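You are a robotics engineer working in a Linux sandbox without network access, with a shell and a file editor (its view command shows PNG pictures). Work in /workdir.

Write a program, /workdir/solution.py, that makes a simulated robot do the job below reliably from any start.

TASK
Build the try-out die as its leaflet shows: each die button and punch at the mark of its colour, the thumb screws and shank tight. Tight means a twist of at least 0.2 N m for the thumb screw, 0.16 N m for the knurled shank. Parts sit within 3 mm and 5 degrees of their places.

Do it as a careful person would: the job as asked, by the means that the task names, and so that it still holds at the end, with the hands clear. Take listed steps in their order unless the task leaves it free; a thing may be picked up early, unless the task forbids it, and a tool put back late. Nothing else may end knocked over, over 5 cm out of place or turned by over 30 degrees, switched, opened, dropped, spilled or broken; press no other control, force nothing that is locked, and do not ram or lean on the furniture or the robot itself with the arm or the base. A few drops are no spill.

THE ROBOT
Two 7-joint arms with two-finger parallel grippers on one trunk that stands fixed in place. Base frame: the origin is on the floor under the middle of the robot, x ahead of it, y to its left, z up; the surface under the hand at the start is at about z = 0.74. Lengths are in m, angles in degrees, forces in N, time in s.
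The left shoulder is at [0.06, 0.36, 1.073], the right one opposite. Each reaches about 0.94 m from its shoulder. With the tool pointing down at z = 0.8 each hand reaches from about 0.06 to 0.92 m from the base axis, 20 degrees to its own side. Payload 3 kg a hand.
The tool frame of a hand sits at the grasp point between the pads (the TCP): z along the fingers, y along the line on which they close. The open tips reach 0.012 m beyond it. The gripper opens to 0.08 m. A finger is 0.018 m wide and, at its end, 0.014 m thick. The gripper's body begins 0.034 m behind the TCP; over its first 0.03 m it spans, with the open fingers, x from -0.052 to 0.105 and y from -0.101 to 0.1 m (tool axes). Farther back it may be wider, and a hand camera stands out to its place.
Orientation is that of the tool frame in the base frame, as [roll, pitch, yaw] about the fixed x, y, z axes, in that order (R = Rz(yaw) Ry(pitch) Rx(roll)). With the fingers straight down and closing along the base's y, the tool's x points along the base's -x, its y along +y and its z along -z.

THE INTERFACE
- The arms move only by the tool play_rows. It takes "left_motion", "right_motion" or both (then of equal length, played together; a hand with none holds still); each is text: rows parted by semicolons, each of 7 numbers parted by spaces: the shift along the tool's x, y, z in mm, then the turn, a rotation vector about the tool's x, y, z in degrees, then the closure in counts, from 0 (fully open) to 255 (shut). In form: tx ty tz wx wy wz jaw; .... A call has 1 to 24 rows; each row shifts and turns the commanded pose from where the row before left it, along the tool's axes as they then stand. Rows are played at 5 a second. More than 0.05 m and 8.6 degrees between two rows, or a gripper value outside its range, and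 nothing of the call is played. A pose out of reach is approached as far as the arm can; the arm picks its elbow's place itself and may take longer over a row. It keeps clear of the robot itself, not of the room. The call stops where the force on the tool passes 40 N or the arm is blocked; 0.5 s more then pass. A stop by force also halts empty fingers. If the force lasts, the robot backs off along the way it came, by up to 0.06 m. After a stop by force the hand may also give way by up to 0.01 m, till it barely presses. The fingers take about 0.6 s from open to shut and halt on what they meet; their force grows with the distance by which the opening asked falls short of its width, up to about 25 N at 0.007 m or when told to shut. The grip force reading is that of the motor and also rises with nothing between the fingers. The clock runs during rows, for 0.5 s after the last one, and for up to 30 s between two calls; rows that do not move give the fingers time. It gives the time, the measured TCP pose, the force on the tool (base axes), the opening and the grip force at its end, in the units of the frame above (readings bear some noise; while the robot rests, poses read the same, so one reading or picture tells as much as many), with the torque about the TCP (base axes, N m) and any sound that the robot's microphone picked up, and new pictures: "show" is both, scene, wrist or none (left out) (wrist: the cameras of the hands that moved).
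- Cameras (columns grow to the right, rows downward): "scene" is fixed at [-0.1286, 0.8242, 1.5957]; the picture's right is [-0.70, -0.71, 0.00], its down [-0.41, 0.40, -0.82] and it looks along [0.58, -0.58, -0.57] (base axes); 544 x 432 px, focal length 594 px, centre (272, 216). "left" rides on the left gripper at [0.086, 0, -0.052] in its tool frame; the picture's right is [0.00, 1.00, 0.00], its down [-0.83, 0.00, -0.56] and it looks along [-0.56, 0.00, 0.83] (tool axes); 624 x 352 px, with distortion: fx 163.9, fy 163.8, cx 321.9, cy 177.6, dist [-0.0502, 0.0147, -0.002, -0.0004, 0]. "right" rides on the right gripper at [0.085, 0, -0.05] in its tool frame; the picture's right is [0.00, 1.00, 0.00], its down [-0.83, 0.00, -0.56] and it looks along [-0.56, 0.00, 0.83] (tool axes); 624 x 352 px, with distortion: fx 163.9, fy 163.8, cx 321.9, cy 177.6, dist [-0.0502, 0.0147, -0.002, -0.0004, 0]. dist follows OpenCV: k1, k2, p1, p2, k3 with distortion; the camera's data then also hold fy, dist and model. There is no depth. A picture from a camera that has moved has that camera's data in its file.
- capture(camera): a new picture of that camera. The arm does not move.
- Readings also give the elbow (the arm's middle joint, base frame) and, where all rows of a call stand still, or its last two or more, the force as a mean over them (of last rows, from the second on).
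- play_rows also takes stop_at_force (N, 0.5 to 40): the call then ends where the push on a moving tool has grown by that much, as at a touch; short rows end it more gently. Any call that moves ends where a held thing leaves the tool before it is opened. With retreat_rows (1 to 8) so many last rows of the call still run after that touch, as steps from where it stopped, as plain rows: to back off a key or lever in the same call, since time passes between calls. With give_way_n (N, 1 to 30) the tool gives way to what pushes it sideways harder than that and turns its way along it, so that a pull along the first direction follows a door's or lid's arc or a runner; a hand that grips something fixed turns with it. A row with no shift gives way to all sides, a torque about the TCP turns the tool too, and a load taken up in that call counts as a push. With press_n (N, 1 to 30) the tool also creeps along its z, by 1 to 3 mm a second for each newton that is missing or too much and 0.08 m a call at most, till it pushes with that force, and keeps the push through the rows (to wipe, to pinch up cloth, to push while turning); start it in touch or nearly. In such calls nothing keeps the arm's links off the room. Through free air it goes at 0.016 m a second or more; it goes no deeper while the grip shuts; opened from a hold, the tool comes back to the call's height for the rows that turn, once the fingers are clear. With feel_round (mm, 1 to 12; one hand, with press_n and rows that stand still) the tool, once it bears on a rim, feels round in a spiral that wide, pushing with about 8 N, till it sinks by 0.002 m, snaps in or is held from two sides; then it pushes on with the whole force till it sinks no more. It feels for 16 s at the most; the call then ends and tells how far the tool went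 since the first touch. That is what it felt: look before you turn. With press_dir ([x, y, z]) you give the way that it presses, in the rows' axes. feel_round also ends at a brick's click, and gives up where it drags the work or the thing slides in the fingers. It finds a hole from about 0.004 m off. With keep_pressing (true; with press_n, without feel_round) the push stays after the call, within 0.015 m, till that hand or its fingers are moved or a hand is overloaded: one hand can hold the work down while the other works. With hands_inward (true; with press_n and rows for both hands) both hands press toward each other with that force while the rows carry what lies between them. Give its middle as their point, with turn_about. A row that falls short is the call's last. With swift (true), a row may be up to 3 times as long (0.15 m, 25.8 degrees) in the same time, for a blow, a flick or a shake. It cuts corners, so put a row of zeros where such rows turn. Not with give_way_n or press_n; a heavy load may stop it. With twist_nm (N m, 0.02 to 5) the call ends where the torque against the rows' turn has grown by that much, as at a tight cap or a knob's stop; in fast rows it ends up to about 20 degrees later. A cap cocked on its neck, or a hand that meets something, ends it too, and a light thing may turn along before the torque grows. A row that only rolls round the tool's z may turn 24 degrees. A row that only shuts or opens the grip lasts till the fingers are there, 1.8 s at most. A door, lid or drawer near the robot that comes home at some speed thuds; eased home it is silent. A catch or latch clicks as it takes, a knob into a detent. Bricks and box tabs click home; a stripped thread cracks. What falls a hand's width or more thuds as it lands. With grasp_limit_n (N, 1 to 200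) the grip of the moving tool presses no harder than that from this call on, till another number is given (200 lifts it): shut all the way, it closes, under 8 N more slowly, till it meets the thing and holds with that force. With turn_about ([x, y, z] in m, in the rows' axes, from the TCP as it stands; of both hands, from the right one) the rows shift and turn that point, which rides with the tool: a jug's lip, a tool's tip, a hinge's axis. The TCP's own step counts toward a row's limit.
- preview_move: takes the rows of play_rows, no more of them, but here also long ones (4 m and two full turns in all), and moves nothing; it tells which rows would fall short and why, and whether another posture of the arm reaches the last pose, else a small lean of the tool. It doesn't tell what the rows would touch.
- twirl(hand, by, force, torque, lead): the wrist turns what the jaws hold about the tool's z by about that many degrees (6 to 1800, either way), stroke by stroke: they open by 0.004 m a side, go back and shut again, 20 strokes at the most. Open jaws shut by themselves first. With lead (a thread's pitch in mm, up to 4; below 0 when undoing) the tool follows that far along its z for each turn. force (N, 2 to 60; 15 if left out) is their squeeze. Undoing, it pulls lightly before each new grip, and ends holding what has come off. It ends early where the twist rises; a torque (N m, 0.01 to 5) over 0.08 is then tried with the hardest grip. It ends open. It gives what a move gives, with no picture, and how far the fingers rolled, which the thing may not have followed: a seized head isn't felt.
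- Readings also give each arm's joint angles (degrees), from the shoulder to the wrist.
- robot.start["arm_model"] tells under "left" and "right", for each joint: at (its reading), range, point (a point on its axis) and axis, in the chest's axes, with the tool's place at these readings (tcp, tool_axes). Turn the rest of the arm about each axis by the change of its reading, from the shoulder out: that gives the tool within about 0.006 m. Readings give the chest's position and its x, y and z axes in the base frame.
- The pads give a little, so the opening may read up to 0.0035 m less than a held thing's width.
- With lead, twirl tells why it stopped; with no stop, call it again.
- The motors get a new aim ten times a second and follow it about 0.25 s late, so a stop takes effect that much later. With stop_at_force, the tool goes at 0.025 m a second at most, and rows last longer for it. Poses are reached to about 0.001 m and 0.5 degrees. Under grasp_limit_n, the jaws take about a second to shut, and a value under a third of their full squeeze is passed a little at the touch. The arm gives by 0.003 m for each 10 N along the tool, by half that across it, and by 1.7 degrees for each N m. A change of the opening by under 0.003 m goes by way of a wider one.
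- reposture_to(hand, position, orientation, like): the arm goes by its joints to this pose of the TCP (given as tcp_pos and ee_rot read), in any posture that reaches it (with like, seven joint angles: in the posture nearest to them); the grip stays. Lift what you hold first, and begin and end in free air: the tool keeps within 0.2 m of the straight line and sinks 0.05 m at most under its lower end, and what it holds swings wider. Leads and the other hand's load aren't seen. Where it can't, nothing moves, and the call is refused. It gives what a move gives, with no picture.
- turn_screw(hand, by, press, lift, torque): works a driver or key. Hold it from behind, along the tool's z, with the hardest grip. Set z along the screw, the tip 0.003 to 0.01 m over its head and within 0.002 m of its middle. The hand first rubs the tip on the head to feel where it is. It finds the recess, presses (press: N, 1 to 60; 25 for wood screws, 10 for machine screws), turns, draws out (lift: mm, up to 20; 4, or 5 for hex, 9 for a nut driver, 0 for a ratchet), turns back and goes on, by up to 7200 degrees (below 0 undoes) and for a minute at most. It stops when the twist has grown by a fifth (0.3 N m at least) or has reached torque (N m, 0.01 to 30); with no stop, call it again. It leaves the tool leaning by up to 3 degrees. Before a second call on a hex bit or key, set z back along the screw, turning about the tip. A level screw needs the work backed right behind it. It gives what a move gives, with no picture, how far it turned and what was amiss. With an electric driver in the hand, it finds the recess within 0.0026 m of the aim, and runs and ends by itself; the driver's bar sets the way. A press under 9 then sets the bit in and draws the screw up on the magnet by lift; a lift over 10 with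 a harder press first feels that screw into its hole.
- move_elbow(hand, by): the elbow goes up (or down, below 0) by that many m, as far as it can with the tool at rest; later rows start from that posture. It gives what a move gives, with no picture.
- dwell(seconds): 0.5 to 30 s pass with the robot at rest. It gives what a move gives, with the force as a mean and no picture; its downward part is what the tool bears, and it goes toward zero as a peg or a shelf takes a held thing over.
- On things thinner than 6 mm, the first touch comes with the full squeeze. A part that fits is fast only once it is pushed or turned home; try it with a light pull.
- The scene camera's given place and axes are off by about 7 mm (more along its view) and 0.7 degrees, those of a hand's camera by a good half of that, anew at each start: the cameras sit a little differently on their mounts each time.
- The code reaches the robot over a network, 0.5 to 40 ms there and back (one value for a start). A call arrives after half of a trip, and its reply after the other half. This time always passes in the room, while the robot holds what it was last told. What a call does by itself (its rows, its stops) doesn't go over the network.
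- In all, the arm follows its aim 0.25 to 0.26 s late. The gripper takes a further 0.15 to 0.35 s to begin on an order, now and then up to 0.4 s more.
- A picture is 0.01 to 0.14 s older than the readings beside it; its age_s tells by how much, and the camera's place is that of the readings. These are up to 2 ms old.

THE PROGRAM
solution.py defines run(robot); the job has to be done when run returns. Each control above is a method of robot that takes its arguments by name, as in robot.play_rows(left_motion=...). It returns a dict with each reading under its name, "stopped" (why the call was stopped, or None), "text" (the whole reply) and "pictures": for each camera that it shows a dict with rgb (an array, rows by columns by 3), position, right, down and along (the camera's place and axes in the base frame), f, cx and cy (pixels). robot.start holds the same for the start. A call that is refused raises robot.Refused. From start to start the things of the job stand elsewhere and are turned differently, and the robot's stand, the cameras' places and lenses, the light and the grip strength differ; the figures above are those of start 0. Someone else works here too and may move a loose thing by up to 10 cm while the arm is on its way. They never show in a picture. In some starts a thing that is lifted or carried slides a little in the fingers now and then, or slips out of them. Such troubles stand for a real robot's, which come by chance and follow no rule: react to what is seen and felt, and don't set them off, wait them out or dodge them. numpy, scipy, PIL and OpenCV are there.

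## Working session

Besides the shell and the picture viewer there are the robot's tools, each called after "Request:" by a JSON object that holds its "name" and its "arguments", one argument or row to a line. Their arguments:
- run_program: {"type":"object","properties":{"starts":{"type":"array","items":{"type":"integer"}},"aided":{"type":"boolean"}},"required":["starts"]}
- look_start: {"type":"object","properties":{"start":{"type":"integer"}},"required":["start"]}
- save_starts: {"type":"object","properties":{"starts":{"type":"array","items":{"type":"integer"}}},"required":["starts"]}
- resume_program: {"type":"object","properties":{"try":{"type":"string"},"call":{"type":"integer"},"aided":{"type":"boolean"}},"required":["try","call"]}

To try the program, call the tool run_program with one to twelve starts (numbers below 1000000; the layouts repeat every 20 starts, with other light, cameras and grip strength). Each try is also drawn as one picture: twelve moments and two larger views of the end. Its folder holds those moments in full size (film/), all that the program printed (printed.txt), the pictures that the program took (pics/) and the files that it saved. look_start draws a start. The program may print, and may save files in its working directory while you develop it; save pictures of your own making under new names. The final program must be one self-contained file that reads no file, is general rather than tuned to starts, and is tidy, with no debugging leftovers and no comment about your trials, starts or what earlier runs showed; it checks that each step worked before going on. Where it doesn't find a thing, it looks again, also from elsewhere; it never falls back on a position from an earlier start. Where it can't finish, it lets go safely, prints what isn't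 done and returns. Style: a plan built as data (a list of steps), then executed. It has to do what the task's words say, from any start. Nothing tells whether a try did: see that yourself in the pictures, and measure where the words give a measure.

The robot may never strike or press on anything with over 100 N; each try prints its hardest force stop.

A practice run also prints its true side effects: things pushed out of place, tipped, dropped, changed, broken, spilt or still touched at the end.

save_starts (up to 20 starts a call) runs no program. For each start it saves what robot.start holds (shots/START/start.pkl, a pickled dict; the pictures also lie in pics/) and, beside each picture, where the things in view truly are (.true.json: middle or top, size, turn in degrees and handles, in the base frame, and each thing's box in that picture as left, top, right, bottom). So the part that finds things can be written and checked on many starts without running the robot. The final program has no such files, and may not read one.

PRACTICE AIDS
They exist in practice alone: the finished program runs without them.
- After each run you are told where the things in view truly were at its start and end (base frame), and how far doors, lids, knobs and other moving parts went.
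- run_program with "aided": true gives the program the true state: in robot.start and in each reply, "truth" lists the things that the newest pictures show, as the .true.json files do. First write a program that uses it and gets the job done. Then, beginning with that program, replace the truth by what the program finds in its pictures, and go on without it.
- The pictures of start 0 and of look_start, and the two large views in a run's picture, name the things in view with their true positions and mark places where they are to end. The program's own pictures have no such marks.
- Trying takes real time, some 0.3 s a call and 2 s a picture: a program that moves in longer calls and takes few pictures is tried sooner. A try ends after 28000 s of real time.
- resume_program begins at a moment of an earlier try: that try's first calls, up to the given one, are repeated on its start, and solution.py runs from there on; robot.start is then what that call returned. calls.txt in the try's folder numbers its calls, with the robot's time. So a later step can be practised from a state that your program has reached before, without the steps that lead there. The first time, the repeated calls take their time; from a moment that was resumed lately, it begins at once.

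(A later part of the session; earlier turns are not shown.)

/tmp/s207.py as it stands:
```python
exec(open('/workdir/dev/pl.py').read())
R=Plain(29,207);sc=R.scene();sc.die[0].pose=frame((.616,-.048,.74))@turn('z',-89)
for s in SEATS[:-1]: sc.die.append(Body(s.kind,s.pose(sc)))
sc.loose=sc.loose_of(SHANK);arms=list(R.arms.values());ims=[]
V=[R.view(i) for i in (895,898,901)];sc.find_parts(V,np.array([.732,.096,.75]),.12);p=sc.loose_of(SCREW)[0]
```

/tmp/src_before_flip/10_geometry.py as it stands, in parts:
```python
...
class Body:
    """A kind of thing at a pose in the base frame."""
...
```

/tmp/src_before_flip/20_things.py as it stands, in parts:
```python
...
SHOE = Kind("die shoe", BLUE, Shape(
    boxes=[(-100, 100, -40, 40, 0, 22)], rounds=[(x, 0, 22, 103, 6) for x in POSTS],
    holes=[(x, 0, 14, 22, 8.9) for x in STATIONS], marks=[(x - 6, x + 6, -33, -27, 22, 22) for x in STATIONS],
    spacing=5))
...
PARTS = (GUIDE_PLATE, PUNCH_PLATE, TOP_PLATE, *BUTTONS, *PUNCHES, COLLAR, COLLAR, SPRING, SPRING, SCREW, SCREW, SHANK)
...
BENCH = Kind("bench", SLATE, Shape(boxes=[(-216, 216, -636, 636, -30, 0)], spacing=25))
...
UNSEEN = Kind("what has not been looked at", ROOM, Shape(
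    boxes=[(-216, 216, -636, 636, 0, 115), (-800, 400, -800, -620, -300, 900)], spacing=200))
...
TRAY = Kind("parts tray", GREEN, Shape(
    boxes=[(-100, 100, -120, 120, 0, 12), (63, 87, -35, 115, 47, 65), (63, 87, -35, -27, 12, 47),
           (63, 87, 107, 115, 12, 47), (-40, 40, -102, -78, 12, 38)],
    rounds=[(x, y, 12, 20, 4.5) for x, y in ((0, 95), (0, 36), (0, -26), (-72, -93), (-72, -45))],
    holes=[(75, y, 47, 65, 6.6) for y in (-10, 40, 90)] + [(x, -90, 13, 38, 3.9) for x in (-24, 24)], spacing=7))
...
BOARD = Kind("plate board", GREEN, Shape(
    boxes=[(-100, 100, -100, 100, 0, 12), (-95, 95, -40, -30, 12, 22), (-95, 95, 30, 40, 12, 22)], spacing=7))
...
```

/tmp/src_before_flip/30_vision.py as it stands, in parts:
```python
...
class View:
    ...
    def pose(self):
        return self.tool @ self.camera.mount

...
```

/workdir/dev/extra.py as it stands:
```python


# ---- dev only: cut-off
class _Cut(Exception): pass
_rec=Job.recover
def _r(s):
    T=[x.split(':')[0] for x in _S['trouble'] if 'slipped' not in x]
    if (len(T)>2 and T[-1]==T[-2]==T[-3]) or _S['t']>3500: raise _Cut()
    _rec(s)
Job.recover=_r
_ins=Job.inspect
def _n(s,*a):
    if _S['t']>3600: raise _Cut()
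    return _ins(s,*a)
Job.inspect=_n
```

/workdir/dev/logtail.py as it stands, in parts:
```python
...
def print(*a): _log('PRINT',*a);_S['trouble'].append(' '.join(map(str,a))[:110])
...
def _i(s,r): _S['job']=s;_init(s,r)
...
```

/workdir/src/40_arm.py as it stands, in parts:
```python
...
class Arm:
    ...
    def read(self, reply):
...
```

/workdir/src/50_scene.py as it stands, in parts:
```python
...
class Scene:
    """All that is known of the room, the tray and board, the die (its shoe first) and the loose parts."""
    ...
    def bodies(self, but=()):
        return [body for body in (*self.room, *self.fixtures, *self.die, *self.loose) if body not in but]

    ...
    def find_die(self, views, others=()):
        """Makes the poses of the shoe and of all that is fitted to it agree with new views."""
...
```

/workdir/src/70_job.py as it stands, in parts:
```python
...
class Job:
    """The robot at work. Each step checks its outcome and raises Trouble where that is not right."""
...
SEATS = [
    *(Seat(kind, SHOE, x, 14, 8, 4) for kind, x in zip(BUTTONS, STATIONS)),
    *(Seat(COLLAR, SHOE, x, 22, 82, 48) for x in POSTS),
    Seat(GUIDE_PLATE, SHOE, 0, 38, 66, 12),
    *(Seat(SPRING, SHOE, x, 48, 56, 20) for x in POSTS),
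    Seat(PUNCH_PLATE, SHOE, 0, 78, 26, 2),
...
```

```bash
cd /workdir && sed -n 1,75p src/30_vision.py; sed -n '895,903p' runs/029_start207/calls.txt; cat > /tmp/mkres.py <<'E'
exec(open('/tmp/s207.py').read())
import base64,zlib
sc.find_die(V)
st={k:(np.array(v).tolist() if isinstance(v,np.ndarray) else v) for k,v in R.start.items() if k!='pictures'}
st['pictures']={k:{a:(np.array(b).tolist() if isinstance(b,np.ndarray) else b) for a,b in p.items() if a!='rgb'} for k,p in R.start['pictures'].items()}
st.pop('truth',None)
D=dict(start=st,g=[[(b.kind.name,b.pose.tolist()) for b in g] for g in([sc.bench],sc.fixtures,sc.die,sc.loose)],M={k:(a.camera.mount.tolist(),np.array(a.camera.cast).tolist()) for k,a in R.arms.items()})
open('/tmp/res207.py','w').write('''
import json as _js
_D=_js.loads(%r)
for _p in _D['start']['pictures'].values(): _p['rgb']=np.full((352,624,3),128,np.uint8)
_KN={k.name:k for k in (*PARTS,SHOE,TRAY,BOARD,BENCH,UNSEEN)}
def _i2(s,r):
    r.start=_D['start'];_i(s,r);sc=s.scene=Scene.__new__(Scene);g=[[Body(_KN[n],np.array(p)) for n,p in x] for x in _D['g']];sc.bench=g[0][0];sc.fixtures,sc.die,sc.loose=g[1:]
    rep=r.dwell(seconds=.5)
    for a in s.arms: a.read(rep);a.opening=a.width;a.camera.mount=np.array(_D['M'][a.name][0]);a.camera.whites=[np.array(_D['M'][a.name][1])]*20
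    s.fitted=dict(zip(SEATS,sc.die[1:]))
Job.__init__=_i2
PLAN=PLAN[-6:]
'''%json.dumps(D))
print(p.middle,sc.die[0].pose[:3,3],[(b.kind.name) for b in sc.loose])
for f in plan_roll,plan_push:
    T=f(arms,p,sc,sc.bodies(but=[p]));print(T.cost,T.way_out)
E
python /tmp/mkres.py && sed 's/3500/2400/;s/3600/2400/' dev/extra.py > /tmp/ex.py && sh dev/mk.sh /tmp/ex.py /tmp/res207.py; sed -n 1,60p src/50_scene.py
```

```text
# ------------------------------------------------------------------ pictures

DULL, BRIGHT, BORE = range(3)  # metal is bright where it mirrors what is above it
BENCH_TINT = 0.908, 1.0, 1.057


@functools.cache
def network():
    """The layers of a small convolutional network that tells what each pixel shows: weights and biases."""
    values = np.sinh(np.frombuffer(zlib.decompress(base64.b64decode(NETWORK)), np.int8) / 20) / 10
    layers = []
    for shape in [(3, 3, 12, 24)] + [(3, 3, 24, 24)] * 6 + [(24, 13)]:
        weights, biases, values = np.split(values.astype(np.float32), [np.prod(shape), np.prod(shape) + shape[-1]])
        layers.append((weights.reshape(shape), biases))
    return layers


def recognise(rgb):
    """For each pixel of a picture: how likely each colour is, and whether it is dull, bright or a bore."""
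    def convolve(image, layer):
        (weights, biases), (rows, columns) = network()[layer], image.shape[:2]
        padded = np.pad(image, ((1, 1), (1, 1), (0, 0)))
        return np.maximum(sum(padded[i:i + rows, j:j + columns] @ weights[i, j] for i, j in np.ndindex(3, 3)) + biases, 0)

    def level(image, depth):
        fine = convolve(image, min(1 + depth, 3))
        if depth == 4:
            return fine
        coarse = level(cv2.resize(fine, None, fx=0.5, fy=0.5), depth + 1)
        return convolve(fine + cv2.resize(coarse, fine.shape[1::-1], interpolation=cv2.INTER_NEAREST), max(6 - depth, 4))

    shades = np.log((rgb + 10) / 100) @ np.array([[1 / 3, 4, 0], [1 / 3, -4, -4], [1 / 3, 0, 4]], np.float32)
    quarters = np.concatenate([shades[i::2, j::2] for i, j in np.ndindex(2, 2)], -1)
    weights, biases = network()[-1]
    verdicts = np.moveaxis(level(convolve(quarters, 0), 0) @ weights + biases, -1, 0)
    odds = np.exp([cv2.resize(np.clip(verdict, -60, 60), rgb.shape[1::-1]).ravel() for verdict in verdicts])
    bright, bore = odds[-2:] / (1 + odds[-2:])
    return np.float16(odds[:-2] / odds[:-2].sum(0)), np.float16([1 - bright, bright * (1 - bore), bore])


class Camera:
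    """A hand camera: its lens, its colour cast, and where it sits on the tool."""

    def __init__(self, picture, tool):
        self.focal, self.centre = np.array([picture["f"], picture["fy"]]), np.array([picture["cx"], picture["cy"]])
        self.distortion = np.array(picture["dist"], float)
        axes = Rotation.from_matrix(np.transpose([picture[key] for key in ("right", "down", "along")])).as_matrix()
        self.mount = inverse(tool) @ frame(picture["position"], axes)
        self.rows, self.columns = picture["rgb"].shape[:2]
        pixels = np.indices((self.rows, self.columns))[::-1].reshape(2, -1).T
        flat = cv2.undistortPoints(((pixels - self.centre) / self.focal)[:, None], np.eye(3), self.distortion)[:, 0]
        self.rays = unit(np.c_[flat, np.ones(len(flat))]).astype(np.float32)
        self.whites = [np.median(picture["rgb"][-14:, self.columns // 3:-self.columns // 3] + 1.0, axis=(0, 1))]

    @property
    def cast(self):
        """How white looks in this camera, by the white body of the hand and then by the first views of the bench."""
        return np.median([white / white.mean() for white in self.whites[:20]], 0).astype(np.float32)

    def project(self, points):
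        """The pixel (column, row) of each point in the camera's frame."""
        depth = np.maximum(points[..., 2], MM)
        x, y = np.clip(points[..., 0] / depth, -3, 3), np.clip(points[..., 1] / depth, -3, 3)
        k1, k2, p1, p2, k3 = self.distortion
        r2 = x * x + y * y
        radial = 1 + r2 * (k1 + r2 * (k2 + r2 * k3)) + 2 * p1 * y + 2 * p2 * x
        return np.stack([x * radial + p2 * r2, y * radial + p1 * r2], -1) * self.focal + self.centre


class View:
    """One picture of a hand camera."""

    def __init__(self, picture, camera, tool, opening):
895 1628.8 s capture
896 1630.8 s play_rows
897 1631.9 s dwell
898 1631.9 s capture
899 1636.6 s play_rows
900 1637.6 s dwell
901 1637.7 s capture
902 1648.4 s play_rows
903 1654.0 s play_rows
[0.73 0.1  0.75] [ 0.62 -0.05  0.74] ['knurled shank', 'thumb screw']
2.7551783943768404 [array([-0.03,  0.  ,  0.  ])]
100.0 None


# ------------------------------------------------------------------ what stands where

def resting_poses(kind, place):
    """Rough poses in which a part may rest with its middle or its head at a place."""
    shape = kind.shape
    if kind.is_round:
        ways = [np.eye(4)] + [turn("z", a) @ turn("y", tilt)
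                              for a in range(0, 180 if kind.ends_alike else 360, 20) for tilt in kind.lies]
        ways += [turn("x", 180)] * (not kind.ends_alike)
        ways += [turn("z", a) @ turn("y", lean) for a in range(0, 360, 45) for lean in (50, 120) if not kind.stands]
        anchors, levels = (shape.middle, UP * (shape.high[2] - 4 * MM)), (0, 12 * MM)
    else:
        tilts = [turn("x", a) for a in (0, 25, -25, 90)] + [turn("y", 9), turn("y", -9)]
        ways = [turn("z", a) @ tilt for a in range(0, 180, 10) for tilt in tilts]
        anchors, levels = (shape.middle,), (0, 12 * MM, 22 * MM)
    poses = []
    for way, anchor in itertools.product(ways, anchors):
        pose = shifted(way, place - apply(way, anchor))
        lowest = apply(pose, shape.hull)[:, 2].min()
        poses += [pose] + [shifted(pose, UP * (BENCH_Z + level - lowest)) for level in levels]
    return np.array(poses)


def end_for_end(kind):
    """The turn that swaps a part's top and bottom."""
    return frame(kind.shape.middle) @ DOWN @ frame(-kind.shape.middle)


def rolled(plate, angle):
    """A plate's pose, turned about the line through its length."""
    axis = frame(plate.shape.boxes[0].mean(1))
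    return plate.pose @ axis @ turn("x", angle) @ inverse(axis)


def facing_up(plate, up):
    """A plate's pose, rolled by quarter turns till its top faces that way."""
    return max((rolled(plate, angle) for angle in range(0, 360, 90)), key=lambda pose: pose[:3, 2] @ up)


def find_bench(views):
    """The pose, facing the robot, at which the bench covers the most of what looks like it and the least of the room."""
    ticks = np.arange(-100, 101) * 0.015
    grid, patch = lattice(ticks, ticks, [BENCH_Z])[:, :, 0], lattice(ticks[55:-55], ticks[55:-55], [-MM / 2])[:, :, 0]
    backdrops = [Backdrop(view, []) for view in views]
    votes = np.max([[backdrop.evidence(grid, colour)[1] for backdrop in backdrops] for colour in (SLATE, GREEN, BLUE)], 0)
    ayes, noes, options = np.maximum(votes.max(0), 0), np.clip(-votes.sum(0), 0, 1), []
    for spin in (turn("z", angle) for angle in np.arange(-120, 120, 1.5)):
        whole, in_view = (1.0 * (Body(kind, spin).distance(patch) < 0) for kind in (BENCH, BENCH_IN_VIEW))
        scores = (cv2.filter2D(ayes, -1, whole) - cv2.filter2D(noes, -1, in_view)) * (grid @ spin[:3, 0] > 0.4)
        options.append((scores.max(), shifted(spin, grid.reshape(-1, 3)[scores.argmax()])))
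    score, pose = max(options, key=lambda option: option[0])
    if score < 400:
        raise Trouble("the bench is not in sight")
    return pose


def find_flat(kind, backdrops, grid):
    """The best pose of a large thing that stands flat at the height of the bench."""
```

Request:
{"name": "resume_program", "arguments": {
  "try": "029_start207",
  "call": 901
}}

```text
start 207: the program ran to its end; ended at 2403 s after 531 calls; force stops 1, the hardest at 40 N; side effects: ds screw is still touched; picture: runs/032_start207/film.png
truly, at the start (base frame, m): die shoe middle [0.614, -0.179, 0.792], turned -61.0 degrees; gold die button middle [0.54, 0.243, 0.75], turned -75.0 degrees; gold punch middle [0.73, 0.278, 0.783], turned -90.0 degrees; black die button middle [0.599, 0.347, 0.762], turned 0.0 degrees; black punch middle [0.748, 0.204, 0.783], turned 50.0 degrees; silver die button middle [0.53, 0.297, 0.75], turned 81.0 degrees; silver punch middle [0.776, 0.359, 0.769], turned -146.0 degrees; brass collar middle [0.66, 0.39, 0.748], turned 129.0 degrees; die spring middle [0.815, 0.356, 0.755], turned -75.0 degrees; die spring middle [0.555, 0.38, 0.755], turned -163.0 degrees; guide plate middle [0.717, -0.443, 0.767], turned -93.0 degrees; punch plate middle [0.574, -0.436, 0.768], turned -93.0 degrees; top plate middle [0.646, -0.439, 0.775], turned -93.0 degrees; thumb screw middle [0.622, 0.1, 0.761], turned -44.0 degrees; thumb screw middle [0.699, 0.095, 0.761], turned 176.0 degrees; knurled shank middle [0.692, 0.174, 0.772], turned 34.0 degrees
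truly, at the end (base frame, m): die shoe middle [0.616, -0.048, 0.792], turned -89.0 degrees; brass collar middle [0.615, 0.027, 0.77], turned 46.0 degrees; die spring middle [0.615, 0.028, 0.803], turned 38.0 degrees; guide plate middle [0.616, -0.048, 0.783], turned -89.0 degrees; punch plate middle [0.616, -0.049, 0.824], turned 91.0 degrees; top plate middle [0.616, -0.049, 0.843], turned -89.0 degrees; thumb screw middle [0.617, -0.097, 0.849], turned 58.0 degrees; thumb screw middle [0.642, -0.095, 0.895], turned 97.0 degrees; knurled shank middle [0.643, 0.236, 0.772], turned 70.0 degrees; try-out die leaflet middle [0.835, -0.108, 0.873], turned -90.0 degrees; punch board middle [0.655, 0.238, 0.772], turned -90.0 degrees; plate board middle [0.646, -0.439, 0.751], turned -93.0 degrees; spares carton middle [0.878, -0.078, 1.185], turned -94.0 degrees; spares carton middle [0.874, -0.019, 1.185], turned -86.0 degrees; spares carton middle [0.882, -0.137, 1.185], turned -87.0 degrees; spares carton middle [0.874, -0.196, 1.185], turned -92.0 degrees
cpu 63 3 ['fit the thumb screw: the thumb screw does not go in', "CRASH n(T)>2 and T[-1]==T[-2]==T[-3]) or _S['t']>2400: raise"]
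```

```bash
cd /workdir; grep -v "\. play_\|\. view\|\. move_" runs/032_start207/log.txt | cut -c1-190 | head -120; grep "!!" runs/032_start207/log.txt | grep -v "head pan" | cut -c1-260 | head -30
```

```text
1638.8  STEP fit the thumb screw cpu 1
1647.6  find_parts missing [] (1.6s)
1647.6  holds False thumb screw [740.3 113.7 742.8] y-154.7 t73.1 off [ 115.4  192.1 -100.1] (0.0s)
1647.6  plan_transfer thumb screw [740.3 113.7 742.8] y-154.7 t73.1 BLOCKED (0.3s)
1647.6  plan_transfer thumb screw [740.3 113.7 742.8] y-154.7 t73.1 BLOCKED (0.2s)
1647.6  plan_transfer thumb screw [740.3 113.7 742.8] y-154.7 t73.1 BLOCKED (0.3s)
1647.6  plan_transfer thumb screw [740.3 113.7 742.8] y-154.7 t73.1 BLOCKED (0.2s)
1647.6  plan_transfer thumb screw [740.3 113.7 742.8] y-154.7 t73.1 BLOCKED (0.2s)
1647.6  plan_transfer thumb screw [740.3 113.7 742.8] y-154.7 t73.1 BLOCKED (0.3s)
1647.6  plan_roll 2.7 [732.9  80.2 782.4] y180.0 t165.0 [-30.   0.   0.] (0.6s)
1647.6  push thumb screw
1668.8  holds False thumb screw [710.5 113.1 742.8] y-154.7 t73.1 off [  85.6  191.5 -100.1] (0.0s)
1682.0  find_parts missing [] (1.1s)
1682.0  holds False thumb screw [725.  120.4 755. ] y-22.4 t90.6 off [ 99.4 198.  -94.2] (0.0s)
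1682.0  plan_transfer thumb screw [725.  120.4 755. ] y-22.4 t90.6 BLOCKED (0.4s)
1682.0  plan_transfer thumb screw [725.  120.4 755. ] y-22.4 t90.6 BLOCKED (0.4s)
1682.0  plan_transfer thumb screw [725.  120.4 755. ] y-22.4 t90.6 BLOCKED (0.6s)
1682.0  plan_transfer thumb screw [725.  120.4 755. ] y-22.4 t90.6 BLOCKED (0.4s)
1682.0  plan_transfer thumb screw [725.  120.4 755. ] y-22.4 t90.6 BLOCKED (0.4s)
1682.0  plan_transfer thumb screw [725.  120.4 755. ] y-22.4 t90.6 BLOCKED (0.6s)
1682.0  plan_roll 1.9 [705.9  86.6 782.6] y180.0 t165.0 [-30.   0.   0.] (1.2s)
1682.0  push thumb screw
1708.7  holds False thumb screw [695.3 120.2 755. ] y-22.4 t90.6 off [ 69.7 197.9 -94.2] (0.0s)
1723.0  find_parts missing [] (1.0s)
1723.0  holds False thumb screw [719.  123.2 755. ] y151.1 t91.2 off [ 94.2 200.6 -94.4] (0.0s)
1723.0  plan_transfer thumb screw [719.  123.2 755. ] y151.1 t91.2 BLOCKED (0.3s)
1723.0  plan_transfer thumb screw [719.  123.2 755. ] y151.1 t91.2 BLOCKED (0.3s)
1723.0  plan_transfer thumb screw [719.  123.2 755. ] y151.1 t91.2 BLOCKED (0.5s)
1723.0  plan_transfer thumb screw [719.  123.2 755. ] y151.1 t91.2 BLOCKED (0.3s)
1723.0  plan_transfer thumb screw [719.  123.2 755. ] y151.1 t91.2 BLOCKED (0.3s)
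1723.0  plan_transfer thumb screw [719.  123.2 755. ] y151.1 t91.2 BLOCKED (0.5s)
1723.0  plan_roll 100.0 (0.0s)
1723.0  plan_push 14.3 [671.3  91.4 759.3] y113.3 t158.0 [17.  8.  0.] (8.0s)
1723.0  push thumb screw
1748.3  holds False thumb screw [732.8 129.8 755. ] y151.1 t91.2 off [108.1 207.2 -94.4] (0.0s)
1759.5  find_parts missing [] (1.6s)
1759.5  holds False thumb screw [729.2 126.8 755.2] y-7.8 t92.3 off [105.2 203.8 -94.6] (0.0s)
1759.5  plan_transfer thumb screw [729.2 126.8 755.2] y-7.8 t92.3 BLOCKED (0.3s)
1759.5  plan_transfer thumb screw [729.2 126.8 755.2] y-7.8 t92.3 BLOCKED (0.3s)
1759.5  plan_transfer thumb screw [729.2 126.8 755.2] y-7.8 t92.3 BLOCKED (0.4s)
1759.5  plan_transfer thumb screw [729.2 126.8 755.2] y-7.8 t92.3 BLOCKED (0.3s)
1759.5  plan_transfer thumb screw [729.2 126.8 755.2] y-7.8 t92.3 BLOCKED (0.3s)
1759.5  plan_transfer thumb screw [729.2 126.8 755.2] y-7.8 t92.3 BLOCKED (0.4s)
1759.5  plan_roll 14.3 [718.3  91.8 783.1] y-75.0 t142.0 [-30.   0.   0.] (1.8s)
1775.2  find_parts missing [] (0.8s)
1775.2  plan_transfer knurled shank [691.3 173.3 752. ] y8.3 t0.0 left cost 1.2 lean 0 hold [-0.  0. 34.] y180.0 t180.0 out [ 0.  0. 40.] (0.3s)
1775.2  take knurled shank
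1791.4      lock_on knurled shank 0.38 (0.1s)
1791.4    check_load knurled shank [692.6 172.8 791.4] y-96.6 t0.3 hold [-0.1  0.  34.2] y180.0 t180.0 (0.3s)
1791.4  put
1794.5  PRINT fit the thumb screw: the knurled shank slipped
1794.5  recover
1794.5    let_go
1807.8      lock_on die shoe 0.49 (3.8s)
1807.8    find_die die shoe [617.1 -48.5 740. ] y-89.3 t0.0 (3.9s)
1825.5  find_parts missing [] (0.8s)
1825.5  holds False thumb screw [730.6 127.7 755. ] y-12.1 t92.7 off [106.2 204.9 -95. ] (0.0s)
1825.5  plan_transfer thumb screw [730.6 127.7 755. ] y-12.1 t92.7 BLOCKED (0.2s)
1825.5  plan_transfer thumb screw [730.6 127.7 755. ] y-12.1 t92.7 BLOCKED (0.2s)
1825.5  plan_transfer thumb screw [730.6 127.7 755. ] y-12.1 t92.7 BLOCKED (0.4s)
1825.5  plan_transfer thumb screw [730.6 127.7 755. ] y-12.1 t92.7 BLOCKED (0.2s)
1825.5  plan_transfer thumb screw [730.6 127.7 755. ] y-12.1 t92.7 BLOCKED (0.2s)
1825.5  plan_transfer thumb screw [730.6 127.7 755. ] y-12.1 t92.7 BLOCKED (0.4s)
1825.5  plan_roll 2.1 [726.   94.9 781.5] y180.0 t165.0 [-30.   0.   0.] (1.0s)
1825.5  push thumb screw
1848.8  holds False thumb screw [700.9 127.4 755. ] y-12.1 t92.7 off [ 76.5 204.5 -95. ] (0.0s)
1863.1  find_parts missing [] (1.1s)
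1863.1  holds False thumb screw [703.7 133.7 754.8] y163.6 t92.0 off [ 85.1 209.6 -94.9] (0.0s)
1863.1  plan_transfer thumb screw [703.7 133.7 754.8] y163.6 t92.0 BLOCKED (0.3s)
1863.1  plan_transfer thumb screw [703.7 133.7 754.8] y163.6 t92.0 BLOCKED (0.3s)
1863.1  plan_transfer thumb screw [703.7 133.7 754.8] y163.6 t92.0 BLOCKED (0.5s)
1863.1  plan_transfer thumb screw [703.7 133.7 754.8] y163.6 t92.0 BLOCKED (0.3s)
1863.1  plan_transfer thumb screw [703.7 133.7 754.8] y163.6 t92.0 BLOCKED (0.3s)
1863.1  plan_transfer thumb screw [703.7 133.7 754.8] y163.6 t92.0 BLOCKED (0.5s)
1863.1  plan_roll 100.0 (0.0s)
1863.1  plan_push 13.7 [734.8 105.5 772.6] y-78.9 t158.0 [-48.  -9.   0.] (5.6s)
1863.1  push thumb screw
1893.8  holds False thumb screw [659.5 124.2 754.8] y163.6 t92.0 off [ 41.  200.2 -94.9] (0.0s)
1905.6  find_parts missing [] (0.9s)
1905.6  holds False thumb screw [705.6 108.7 753.1] y90.5 t91.0 off [ 67.9 201.4 -96.3] (0.0s)
1905.6  plan_transfer thumb screw [705.6 108.7 753.1] y90.5 t91.0 left cost 11.2 lean 15 hold [-37.   0.  10.] y0.0 t90.0 out [ 0.  0. 30.] (0.8s)
1905.6  take thumb screw
1920.7      lock_on thumb screw 0.41 (0.1s)
1920.7    check_load thumb screw [706.5 109.  782.4] y-82.3 t91.0 hold [-37.4   0.   10.5] y0.0 t90.0 (0.3s)
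1920.7  put thumb screw
1932.9      lock_on thumb screw 0.34 (0.1s)
1932.9    check_load thumb screw [619.3 -96.2 866.5] y-179.6 t0.8 hold [-37.4   0.   10.5] y0.0 t90.0 (0.3s)
1932.9    confirm_die die shoe [617.1 -48.5 740. ] y-89.3 t0.0 (0.3s)
2088.9    lower False (0.4s)
2092.8      lock_on thumb screw 0.29 (0.1s)
2092.8    check_load thumb screw [617.  -97.3 861.3] y-179.2 t0.1 hold [-37.4   0.   10.5] y0.0 t90.0 (0.3s)
2092.8    confirm_die die shoe [617.1 -48.6 740. ] y-89.3 t0.0 (0.2s)
2250.9    lower False (0.3s)
2254.4      lock_on thumb screw 0.25 (0.2s)
2254.4    check_load thumb screw [617.6 -97.2 861.1] y-179.2 t0.3 hold [-37.4   0.   10.5] y0.0 t90.0 (0.3s)
2254.4    confirm_die die shoe [617.3 -48.6 740. ] y-89.3 t0.0 (0.3s)
2401.3    lower False (0.4s)
2403.0  PRINT fit the thumb screw: the thumb screw does not go in
2403.0  Traceback (most recent call last):
  File "solution.py", line 2073, in attempt
    step.action(self, *step.arguments)
    ~~~~~~~~~~~^^^^^^^^^^^^^^^^^^^^^^^
  File "solution.py", line 2007, in fit
    self.advance(part, views, seat, detours)
    ~~~~~~~~~~~~^^^^^^^^^^^^^^^^^^^^^^^^^^^^
  File "solution.py", line 1965, in advance
    return self.put(transfer.arm, seat if seat and transfer.target is goals[0][1] else transfer.target)
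           ~~~~~~~~^^^^^^^^^^^^^^^^^^^^^^^^^^^^^^^^^^^^^^^^^^^^^^^^^^^^^^^^^^^^^^^^^^^^^^^^^^^^^^^^^^^^
  File "solution.py", line 2460, in w
    try: r=f(*a,**k)
           ~^^^^^^^^
  File "solution.py", line 1892, in put
    raise Trouble(f"the {name} does not go in")
<run_path>.Trouble: the thumb screw does not go in

During handling of the above exception, another exception occurred:

Traceback (most recent call last):
  File "solution.py", line 2496, in run
    try: _run(_R(robot))
1794.5    . play_ l 18 [635.9 244.2 804.2] F [-0.1, -0.1, 1.1] w 0.1 [ 13.  31.  -2. 118.   2.  30. -37.] !! stopped in row 11 (left hand): the force on the tool passed its limit at 40 N (the readings are from after the stop); the commanded pose is now the mea
1931.8    . play_ l 4 stop_=10 [608.2 -96.4 904.2] F [0.2, -0.1, -0.2] w 23.5 !! stopped in row 4 (left hand): the force on the tool changed by as much as was asked; the commanded pose now lies on the row's line, as far along as the tool got
1934.7      . play_ l 6 stop_=10 [608.9 -96.3 903.2] F [-0.7, 0.1, 2.1] w 23.5 !! stopped in row 4 (left hand): the force on the tool changed by as much as was asked; the commanded pose now lies on the row's line, as far along as the tool got
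1936.0      . play_ l 21 give_=2 stop_=6 [608.8 -96.2 903. ] F [-1.0, 0.3, 1.7] w 23.5 !! stopped in row 4 (left hand): the force on the tool changed by as much as was asked; the commanded pose now lies on the row's line, as far along as the tool got
1938.8      . play_ l 7 stop_=10 [608.5 -96.2 902.2] F [-0.6, 1.1, 0.3] w 23.5 !! stopped in row 5 (left hand): the force on the tool changed by as much as was asked; the commanded pose now lies on the row's line, as far along as the tool got
1940.2      . play_ l 21 give_=2 stop_=6 [608.2 -96.8 901.5] F [0.1, -0.1, -0.2] w 23.5 !! stopped in row 4 (left hand): the force on the tool changed by as much as was asked; the commanded pose now lies on the row's line, as far along as the tool got
1947.4      . play_ l 13 give_=2 stop_=6 [608.6 -98.2 879.9] F [-0.6, 1.2, 1.2] w 23.4 !! stopped in row 7 (left hand): the force on the tool changed by as much as was asked; the commanded pose now lies on the row's line, as far along as the tool got
1954.2      . play_ l 13 give_=2 stop_=6 [602.7 -97.5 878.8] F [0.3, 0.5, 0.5] w 23.4 !! stopped in row 8 (left hand): the force on the tool changed by as much as was asked; the commanded pose now lies on the row's line, as far along as the tool got
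1959.5      . play_ l 13 give_=2 stop_=6 [611.2 -96.8 878.9] F [-0.3, 0.9, 0.7] w 23.4 !! stopped in row 8 (left hand): the force on the tool changed by as much as was asked; the commanded pose now lies on the row's line, as far along as the tool got
1966.3      . play_ l 13 give_=2 stop_=6 [607.5 -98.4 878.9] F [-1.3, -0.8, 0.2] w 23.4 !! stopped in row 8 (left hand): the force on the tool changed by as much as was asked; the commanded pose now lies on the row's line, as far along as the tool got
1972.6      . play_ l 13 give_=2 stop_=6 [607.  -95.8 878.6] F [-1.1, -0.1, 0.9] w 23.4 !! stopped in row 8 (left hand): the force on the tool changed by as much as was asked; the commanded pose now lies on the row's line, as far along as the tool got
1978.7      . play_ l 13 give_=2 stop_=6 [608.5 -98.6 879.1] F [-0.9, 0.2, 2.1] w 23.4 !! stopped in row 8 (left hand): the force on the tool changed by as much as was asked; the commanded pose now lies on the row's line, as far along as the tool got
1983.4      . play_ l 13 give_=2 stop_=6 [605.1 -95.8 878.8] F [-0.6, 0.2, 0.2] w 23.4 !! stopped in row 8 (left hand): the force on the tool changed by as much as was asked; the commanded pose now lies on the row's line, as far along as the tool got
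1987.5      . play_ l 13 give_=2 stop_=6 [608.8 -95.8 878.8] F [-0.3, -0.5, 1.7] w 23.4 !! stopped in row 8 (left hand): the force on the tool changed by as much as was asked; the commanded pose now lies on the row's line, as far along as the tool got
1994.3      . play_ l 13 give_=2 stop_=6 [604.9 -98.6 878.6] F [0.5, -0.9, 0.2] w 23.4 !! stopped in row 8 (left hand): the force on the tool changed by as much as was asked; the commanded pose now lies on the row's line, as far along as the tool got
2001.1      . play_ l 13 give_=2 stop_=6 [602.1 -97.1 878.7] F [0.3, 0.0, 1.2] w 23.4 !! stopped in row 8 (left hand): the force on the tool changed by as much as was asked; the commanded pose now lies on the row's line, as far along as the tool got
2008.2      . play_ l 13 give_=2 stop_=6 [613.1 -96.6 878.6] F [-0.6, 0.3, 1.3] w 23.4 !! stopped in row 8 (left hand): the force on the tool changed by as much as was asked; the commanded pose now lies on the row's line, as far along as the tool got
2015.2      . play_ l 13 give_=2 stop_=6 [603.1 -98.8 879.1] F [0.0, -0.2, -0.6] w 23.4 !! stopped in row 8 (left hand): the force on the tool changed by as much as was asked; the commanded pose now lies on the row's line, as far along as the tool got
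2021.4      . play_ l 13 give_=2 stop_=6 [603.3 -96.3 878.7] F [0.0, -0.1, 0.8] w 23.4 !! stopped in row 8 (left hand): the force on the tool changed by as much as was asked; the commanded pose now lies on the row's line, as far along as the tool got
2026.0      . play_ l 13 give_=2 stop_=6 [610.7 -98.8 878.8] F [-1.4, -0.2, 1.7] w 23.4 !! stopped in row 8 (left hand): the force on the tool changed by as much as was asked; the commanded pose now lies on the row's line, as far along as the tool got
2031.0      . play_ l 13 give_=2 stop_=6 [610.8 -95.3 878.7] F [0.4, -0.2, 0.6] w 23.4 !! stopped in row 8 (left hand): the force on the tool changed by as much as was asked; the commanded pose now lies on the row's line, as far along as the tool got
2037.2      . play_ l 13 give_=2 stop_=6 [601.2 -98.9 878.7] F [0.9, -1.4, 0.7] w 23.4 !! stopped in row 8 (left hand): the force on the tool changed by as much as was asked; the commanded pose now lies on the row's line, as far along as the tool got
2042.8      . play_ l 13 give_=2 stop_=6 [612.7 -98.4 878.7] F [-0.6, -0.6, 1.0] w 23.4 !! stopped in row 8 (left hand): the force on the tool changed by as much as was asked; the commanded pose now lies on the row's line, as far along as the tool got
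2049.7      . play_ l 13 give_=2 stop_=6 [601.5 -95.5 878.7] F [-0.1, 0.2, 1.1] w 23.4 !! stopped in row 8 (left hand): the force on the tool changed by as much as was asked; the commanded pose now lies on the row's line, as far along as the tool got
2054.6      . play_ l 13 give_=2 stop_=6 [613.1 -96.3 878.7] F [-1.3, 1.1, 2.0] w 23.4 !! stopped in row 8 (left hand): the force on the tool changed by as much as was asked; the commanded pose now lies on the row's line, as far along as the tool got
2060.8      . play_ l 13 give_=2 stop_=6 [614.9 -96.6 878.7] F [-0.6, 0.7, 0.6] w 23.4 !! stopped in row 8 (left hand): the force on the tool changed by as much as was asked; the commanded pose now lies on the row's line, as far along as the tool got
2065.8      . play_ l 13 give_=2 stop_=6 [600.1 -97.4 878.2] F [-0.4, 1.0, 1.2] w 23.4 !! stopped in row 8 (left hand): the force on the tool changed by as much as was asked; the commanded pose now lies on the row's line, as far along as the tool got
2072.1      . play_ l 13 give_=2 stop_=6 [599.5 -98.7 879.1] F [-0.2, 0.0, 0.7] w 23.4 !! stopped in row 8 (left hand): the force on the tool changed by as much as was asked; the commanded pose now lies on the row's line, as far along as the tool got
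2076.3      . play_ l 13 give_=2 stop_=6 [599.3 -96.4 877.8] F [0.4, -0.3, 1.1] w 23.4 !! stopped in row 9 (left hand): the force on the tool changed by as much as was asked; the commanded pose now lies on the row's line, as far along as the tool got
2082.0      . play_ l 13 give_=2 stop_=6 [614.4 -98.4 878.5] F [-0.9, -0.4, 0.5] w 23.4 !! stopped in row 8 (left hand): the force on the tool changed by as much as was asked; the commanded pose now lies on the row's line, as far along as the tool got
```

```bash
cd /workdir && awk '$1>=1775 && $1<=1800' runs/032_start207/log.txt | cut -c1-420; cat src/20_things.py; cat dev/sh.py; cat dev/rl.py
```

```text
1775.2  . view 14
1775.2  find_parts missing [] (0.8s)
1775.2  plan_transfer knurled shank [691.3 173.3 752. ] y8.3 t0.0 left cost 1.2 lean 0 hold [-0.  0. 34.] y180.0 t180.0 out [ 0.  0. 40.] (0.3s)
1775.2  take knurled shank
1778.6    . play_ l 1 [620.6 243.6 838.4] F [0.0, -0.5, -0.3] w 38.9 [ -13.   28.   24.  122.  -20.   34. -155.]
1781.8    . play_ l 13 [692.3 173.4 825.6] F [0.1, 0.1, -0.7] w 38.9 [ 10.  38.   7. 101.  -6.  41. -76.]
1782.8    . view 15
1785.6    . play_ l 10 stop_=8 [691.2 173.4 786.8] F [0.0, -0.7, -0.2] w 38.9
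1786.3    . play_ l 1 stop_=10 [691.  173.5 786. ] F [0.0, -0.2, -0.3] w 38.9
1787.4    . play_ l 1 [691.2 173.4 786.2] F [0.1, 0.1, 0.1] w 24.4 [ 10.  42.   7. 101.  -7.  36. -76.]
1790.3    . play_ l 12 [692.9 173.  825.7] F [0.4, 0.4, -1.3] w 24.4 [ 10.  38.   7. 101.  -7.  41. -76.]
1791.4      . view 16
1791.4      lock_on knurled shank 0.38 (0.1s)
1791.4    check_load knurled shank [692.6 172.8 791.4] y-96.6 t0.3 hold [-0.1  0.  34.2] y180.0 t180.0 (0.3s)
1791.4  put
1794.5    . play_ l 18 [635.9 244.2 804.2] F [-0.1, -0.1, 1.1] w 0.1 [ 13.  31.  -2. 118.   2.  30. -37.] !! stopped in row 11 (left hand): the force on the tool passed its limit at 40 N (the readings are from after the stop); the commanded pose is now the measured one
1794.5  PRINT fit the thumb screw: the knurled shank slipped
1794.5  recover
1794.5    let_go
1796.1      . play_ l 1 [637.  244.  804.1] F [0.4, 0.0, 0.0] w 10.4 [ 13.  31.  -2. 118.   2.  30. -37.]
1798.3      . play_ l 8 [636.6 244.1 844.2] F [0.0, 0.2, 0.0] w 10.4 [ 13.  26.  -2. 119.   2.  35. -37.]
1799.8    . play_ l 1 [636.6 244.1 844.2] F [-0.3, 0.5, -0.6] w 79.7 [ 13.  26.  -2. 119.   2.  35. -37.]


# ------------------------------------------------------------------ the things of the job

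ROOM, SLATE, GREEN, BLUE, STEEL, DARK, ORANGE, GOLD, RED, BLACK, SILVER = range(11)


@dataclasses.dataclass(frozen=True, eq=False)
class Kind:
    """A kind of thing. A part stands on z = 0 the way up that it is fitted."""

    name: str
    colour: int
    shape: Shape
    grips: tuple = ()         # at which heights (mm) the fingers may hold it
    ends_alike: bool = False  # it may be fitted either way up
    stands: bool = True       # it stands safely on a flat place
    lies: tuple = (90,)       # how far from upright it is when it lies on a flat place

    @property
    def is_round(self):
        return not len(self.shape.boxes)


def button(name, colour, bore):
    shape = Shape(rounds=[(0, 0, 0, 20, 8)], holes=[(0, 0, 0, 20, bore)], spacing=2.5)
    return Kind(f"{name} die button", colour, shape, (16, 12), ends_alike=True)


def punch(name, colour, tip):
    shape = Shape(rounds=[(0, 0, 0, 14, tip), (0, 0, 14, 51, 5.5), (0, 0, 51, 59, 7.5)], spacing=2.5)
    return Kind(f"{name} punch", colour, shape, (55, 39), stands=False, lies=(87,))


BUTTONS = button("gold", GOLD, 2.8), button("black", BLACK, 4), button("silver", SILVER, 5)
PUNCHES = punch("gold", GOLD, 2.5), punch("black", BLACK, 3.5), punch("silver", SILVER, 4.5)
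COLLAR = Kind("brass collar", GOLD, Shape(rounds=[(0, 0, 0, 16, 12)], holes=[(0, 0, 0, 16, 7)]), (12, 8), True)
SPRING = Kind("die spring", RED, Shape(rounds=[(0, 0, 0, 30, 10.8)], holes=[(0, 0, 0, 30, 7)]), (26, 22, 17), True)
SCREW = Kind("thumb screw", SILVER, Shape(rounds=[(0, 0, 0, 24, 3), (0, 0, 24, 32, 6.5), (0, 0, 32, 42, 12.5)],
                                          spacing=2.5), (37, 9), stands=False, lies=(73, 90))
SHANK = Kind("knurled shank", BLACK, Shape(rounds=[(0, 0, 0, 40, 12.5)], holes=[(0, 0, 0, 12, 5)]), (34, 27, 20, 8))

STATIONS, POSTS, SCREW_HOLES = (-25, 0, 25), (-76, 76), (-48, 48)
SHOE = Kind("die shoe", BLUE, Shape(
    boxes=[(-100, 100, -40, 40, 0, 22)], rounds=[(x, 0, 22, 103, 6) for x in POSTS],
    holes=[(x, 0, 14, 22, 8.9) for x in STATIONS], marks=[(x - 6, x + 6, -33, -27, 22, 22) for x in STATIONS],
    spacing=5))
GUIDE_PLATE = Kind("guide plate", STEEL, Shape(
    boxes=[(-90, 90, -20, 20, 0, 10)], holes=[(x, 0, 0, 10, r) for x, r in zip(POSTS + STATIONS, (7, 7, 3.9, 4.9, 5.9))],
    marks=[(x - 6, x + 6, -18, -12, 10, 10) for x in STATIONS[:2]], spacing=5), (5,))
PUNCH_PLATE = Kind("punch plate", DARK, Shape(
    boxes=[(-90, 90, -20, 20, 0, 12)],
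    holes=[(x, 0, 0, 12, 7) for x in POSTS + STATIONS] + [(x, 0, 0, 12, 4.3) for x in SCREW_HOLES], spacing=5), (6,))
TOP_PLATE = Kind("top plate", ORANGE, Shape(
    boxes=[(-62, 62, -20, 20, 0, 16)], rounds=[(0, 0, 16, 26, 4)],
    holes=[(x, 0, 0, 9, 9) for x in STATIONS] + [(x, 0, 0, 16, 4.1) for x in SCREW_HOLES], spacing=5), (8, 14))
BARE_STEEL = {kind: Kind("posts or stud", SILVER, Shape(rounds=kind.shape.rounds / MM)) for kind in (SHOE, TOP_PLATE)}
PARTS = (GUIDE_PLATE, PUNCH_PLATE, TOP_PLATE, *BUTTONS, *PUNCHES, COLLAR, COLLAR, SPRING, SPRING, SCREW, SCREW, SHANK)

BENCH_Z = 0.74
BENCH = Kind("bench", SLATE, Shape(boxes=[(-216, 216, -636, 636, -30, 0)], spacing=25))
BENCH_IN_VIEW = Kind("bench", SLATE, Shape(
    boxes=[(-216, 10, -636, 636, -1, 0), (10, 216, -636, -400, -1, 0), (10, 216, 400, 636, -1, 0)], spacing=20))
WALLS = Kind("walls and shelf", ROOM, Shape(
    boxes=[(219, 400, -800, 900, -300, 900), (-800, 400, -800, -639, -300, 900), (80, 219, -325, 325, 395, 600),
           (130, 219, 225, 275, 320, 395), (130, 219, -275, -225, 320, 395)], spacing=100))
UNSEEN = Kind("what has not been looked at", ROOM, Shape(
    boxes=[(-216, 216, -636, 636, 0, 115), (-800, 400, -800, -620, -300, 900)], spacing=200))
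CLUTTER = Kind("where a loose part may stand", ROOM, Shape(boxes=[(-216, 216, -636, 636, 0, 72)], spacing=200))
BERTH = Kind("room to be left round a punch", ROOM, Shape(rounds=[(0, 0, 0, 66, 25)], spacing=10))
LEAFLET_STAND = Kind("leaflet", ROOM, Shape(
    boxes=[(0, 10, -210, 210, 0, 297), (10, 190, -125, 125, 0, 297)], spacing=10))
LEAFLET_ON_BENCH = frame((0.0125, 0, 0)) @ turn("y", 28)
TRAY = Kind("parts tray", GREEN, Shape(
    boxes=[(-100, 100, -120, 120, 0, 12), (63, 87, -35, 115, 47, 65), (63, 87, -35, -27, 12, 47),
           (63, 87, 107, 115, 12, 47), (-40, 40, -102, -78, 12, 38)],
    rounds=[(x, y, 12, 20, 4.5) for x, y in ((0, 95), (0, 36), (0, -26), (-72, -93), (-72, -45))],
    holes=[(75, y, 47, 65, 6.6) for y in (-10, 40, 90)] + [(x, -90, 13, 38, 3.9) for x in (-24, 24)], spacing=7))
TRAY_TOPS = (0, -90, 38), (75, 15, 65), (75, 65, 65)
HOLDERS = ([(75, y, 14) for y in (-10, 40, 90)], 51), ([(x, -90, 14) for x in (-24, 24)], 24)
SHOE_DRAG_RADIUS = 0.08
BOARD = Kind("plate board", GREEN, Shape(
    boxes=[(-100, 100, -100, 100, 0, 12), (-95, 95, -40, -30, 12, 22), (-95, 95, 30, 40, 12, 22)], spacing=7))

DOWN = turn("y", 180)
OPEN = 80 * MM
PALM = Kind("hand", ROOM, Shape(
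    boxes=[(-23, 23, -103, 103, -60, -34), (-32, 32, -103, 103, -100, -60), (-52, -23, -17, 17, -83, -46),
           (72, 110, -14, 14, -84, -49), (30, 80, -8, 8, -100, -66)], rounds=[(0, 0, -290, -100, 48)], spacing=12))


@functools.cache
def fingers(opening_mm, closing_mm=0):
    """The fingers at an opening, with the space that they sweep as they close by so much."""
    inner, outer = (opening_mm - closing_mm) / 2, opening_mm / 2
    return Kind("fingers", ROOM, Shape(
        boxes=[(-9, 9, inner, outer + 14, -7, 12), (-11, 11, inner + 6, outer + 25, -34, -7),
               (-9, 9, -outer - 14, -inner, -7, 12), (-11, 11, -outer - 25, -inner - 6, -34, -7)], spacing=5))
# sh.py run start t0 t1 name [half]: crops round the true thing, raw / overlay of belief after / segmentation
exec(open('/workdir/dev/rl.py').read())
R=Run(sys.argv[1],sys.argv[2]);t0,t1=map(float,sys.argv[3:5]);name=sys.argv[5];half=int(sys.argv[6]) if len(sys.argv)>6 else 45
I=[i for i,d in enumerate(R.D) if t0<=d['t']<=t1][:7];S=R.scene(min(I[-1]+1,len(R.D)-1));rows=[[],[],[]];sc=max(1,110//half)
for i in I:
    v=R.view(i);T=[x for x in v.d['truth'] or [] if x['name']==name];c=min((np.array(x['centre']) for x in T),key=lambda c:norm(c-v.tool[:3,3])) if T else min((b.middle for b in S.bodies() if b.kind.name==name),key=lambda c:norm(c-v.tool[:3,3]))
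    B=[b for b in S.bodies() if b.kind.name==name]
    rows[0].append(overlay(v,[],sc,c,half));rows[1].append(overlay(v,B,sc,c,half));rows[2].append(seg(v,sc,c,half))
cv2.imwrite('/tmp/o.png',np.vstack([np.hstack(r) for r in rows]));print(I)
exec(open('/workdir/dev/load.py').read())
KINDS={k.name:k for k in (*PARTS,SHOE,TRAY,BOARD,BENCH,UNSEEN)}
class Run:
    def __init__(s,run,n):
        f=open(f'/workdir/runs/{int(run):03d}_start{n}/views.pkl','rb');s.start=pickle.load(f);s.D=[];s.X=[]
        try:
            while 1:
                d=pickle.load(f);(s.D if 'pic' in d else s.X).append(d)
        except Exception: pass
        s.arms={k:Arm(s,k) for k in('left','right')}
        for k,a in s.arms.items():
            f=f'/tmp/white_{int(run)}_{n}_{k}.npy'
            if not glob.glob(f):
                [s.view(i) for i in [i for i,d in enumerate(s.D) if d['arm']==k][:12]];np.save(f,a.camera.cast)
            a.camera.whites=[np.load(f)]*20
    def view(s,i):
        d=s.D[i];p=dict(d['pic']);p['rgb']=cv2.imdecode(p['rgb'],1);c=s.arms[d['arm']].camera;c.mount=[e for e in s.D if e['arm']==d['arm']][-1]['mount']
        v=View(p,c,d['tool'],d['width']);v.d=d;return v
    def scene(s,d):
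        if not isinstance(d,dict): d=s.D[d]
        sc=Scene.__new__(Scene);g=[[Body(KINDS[n],p.copy()) for n,p in x] for x in d['scene']];sc.bench=g[0][0];sc.fixtures,sc.die,sc.loose=g[1:];return sc
    def arm(s,d):
        if not isinstance(d,dict): d=s.D[d]
        a=s.arms[d['arm']];a.pose,a.joints,a.width=d['tool'],d['joints'],d['width'];a.opening=d.get('opening',d['width']);a.load=d['load'] and Body(KINDS[d['load'][0]],d['load'][1]);return a
```

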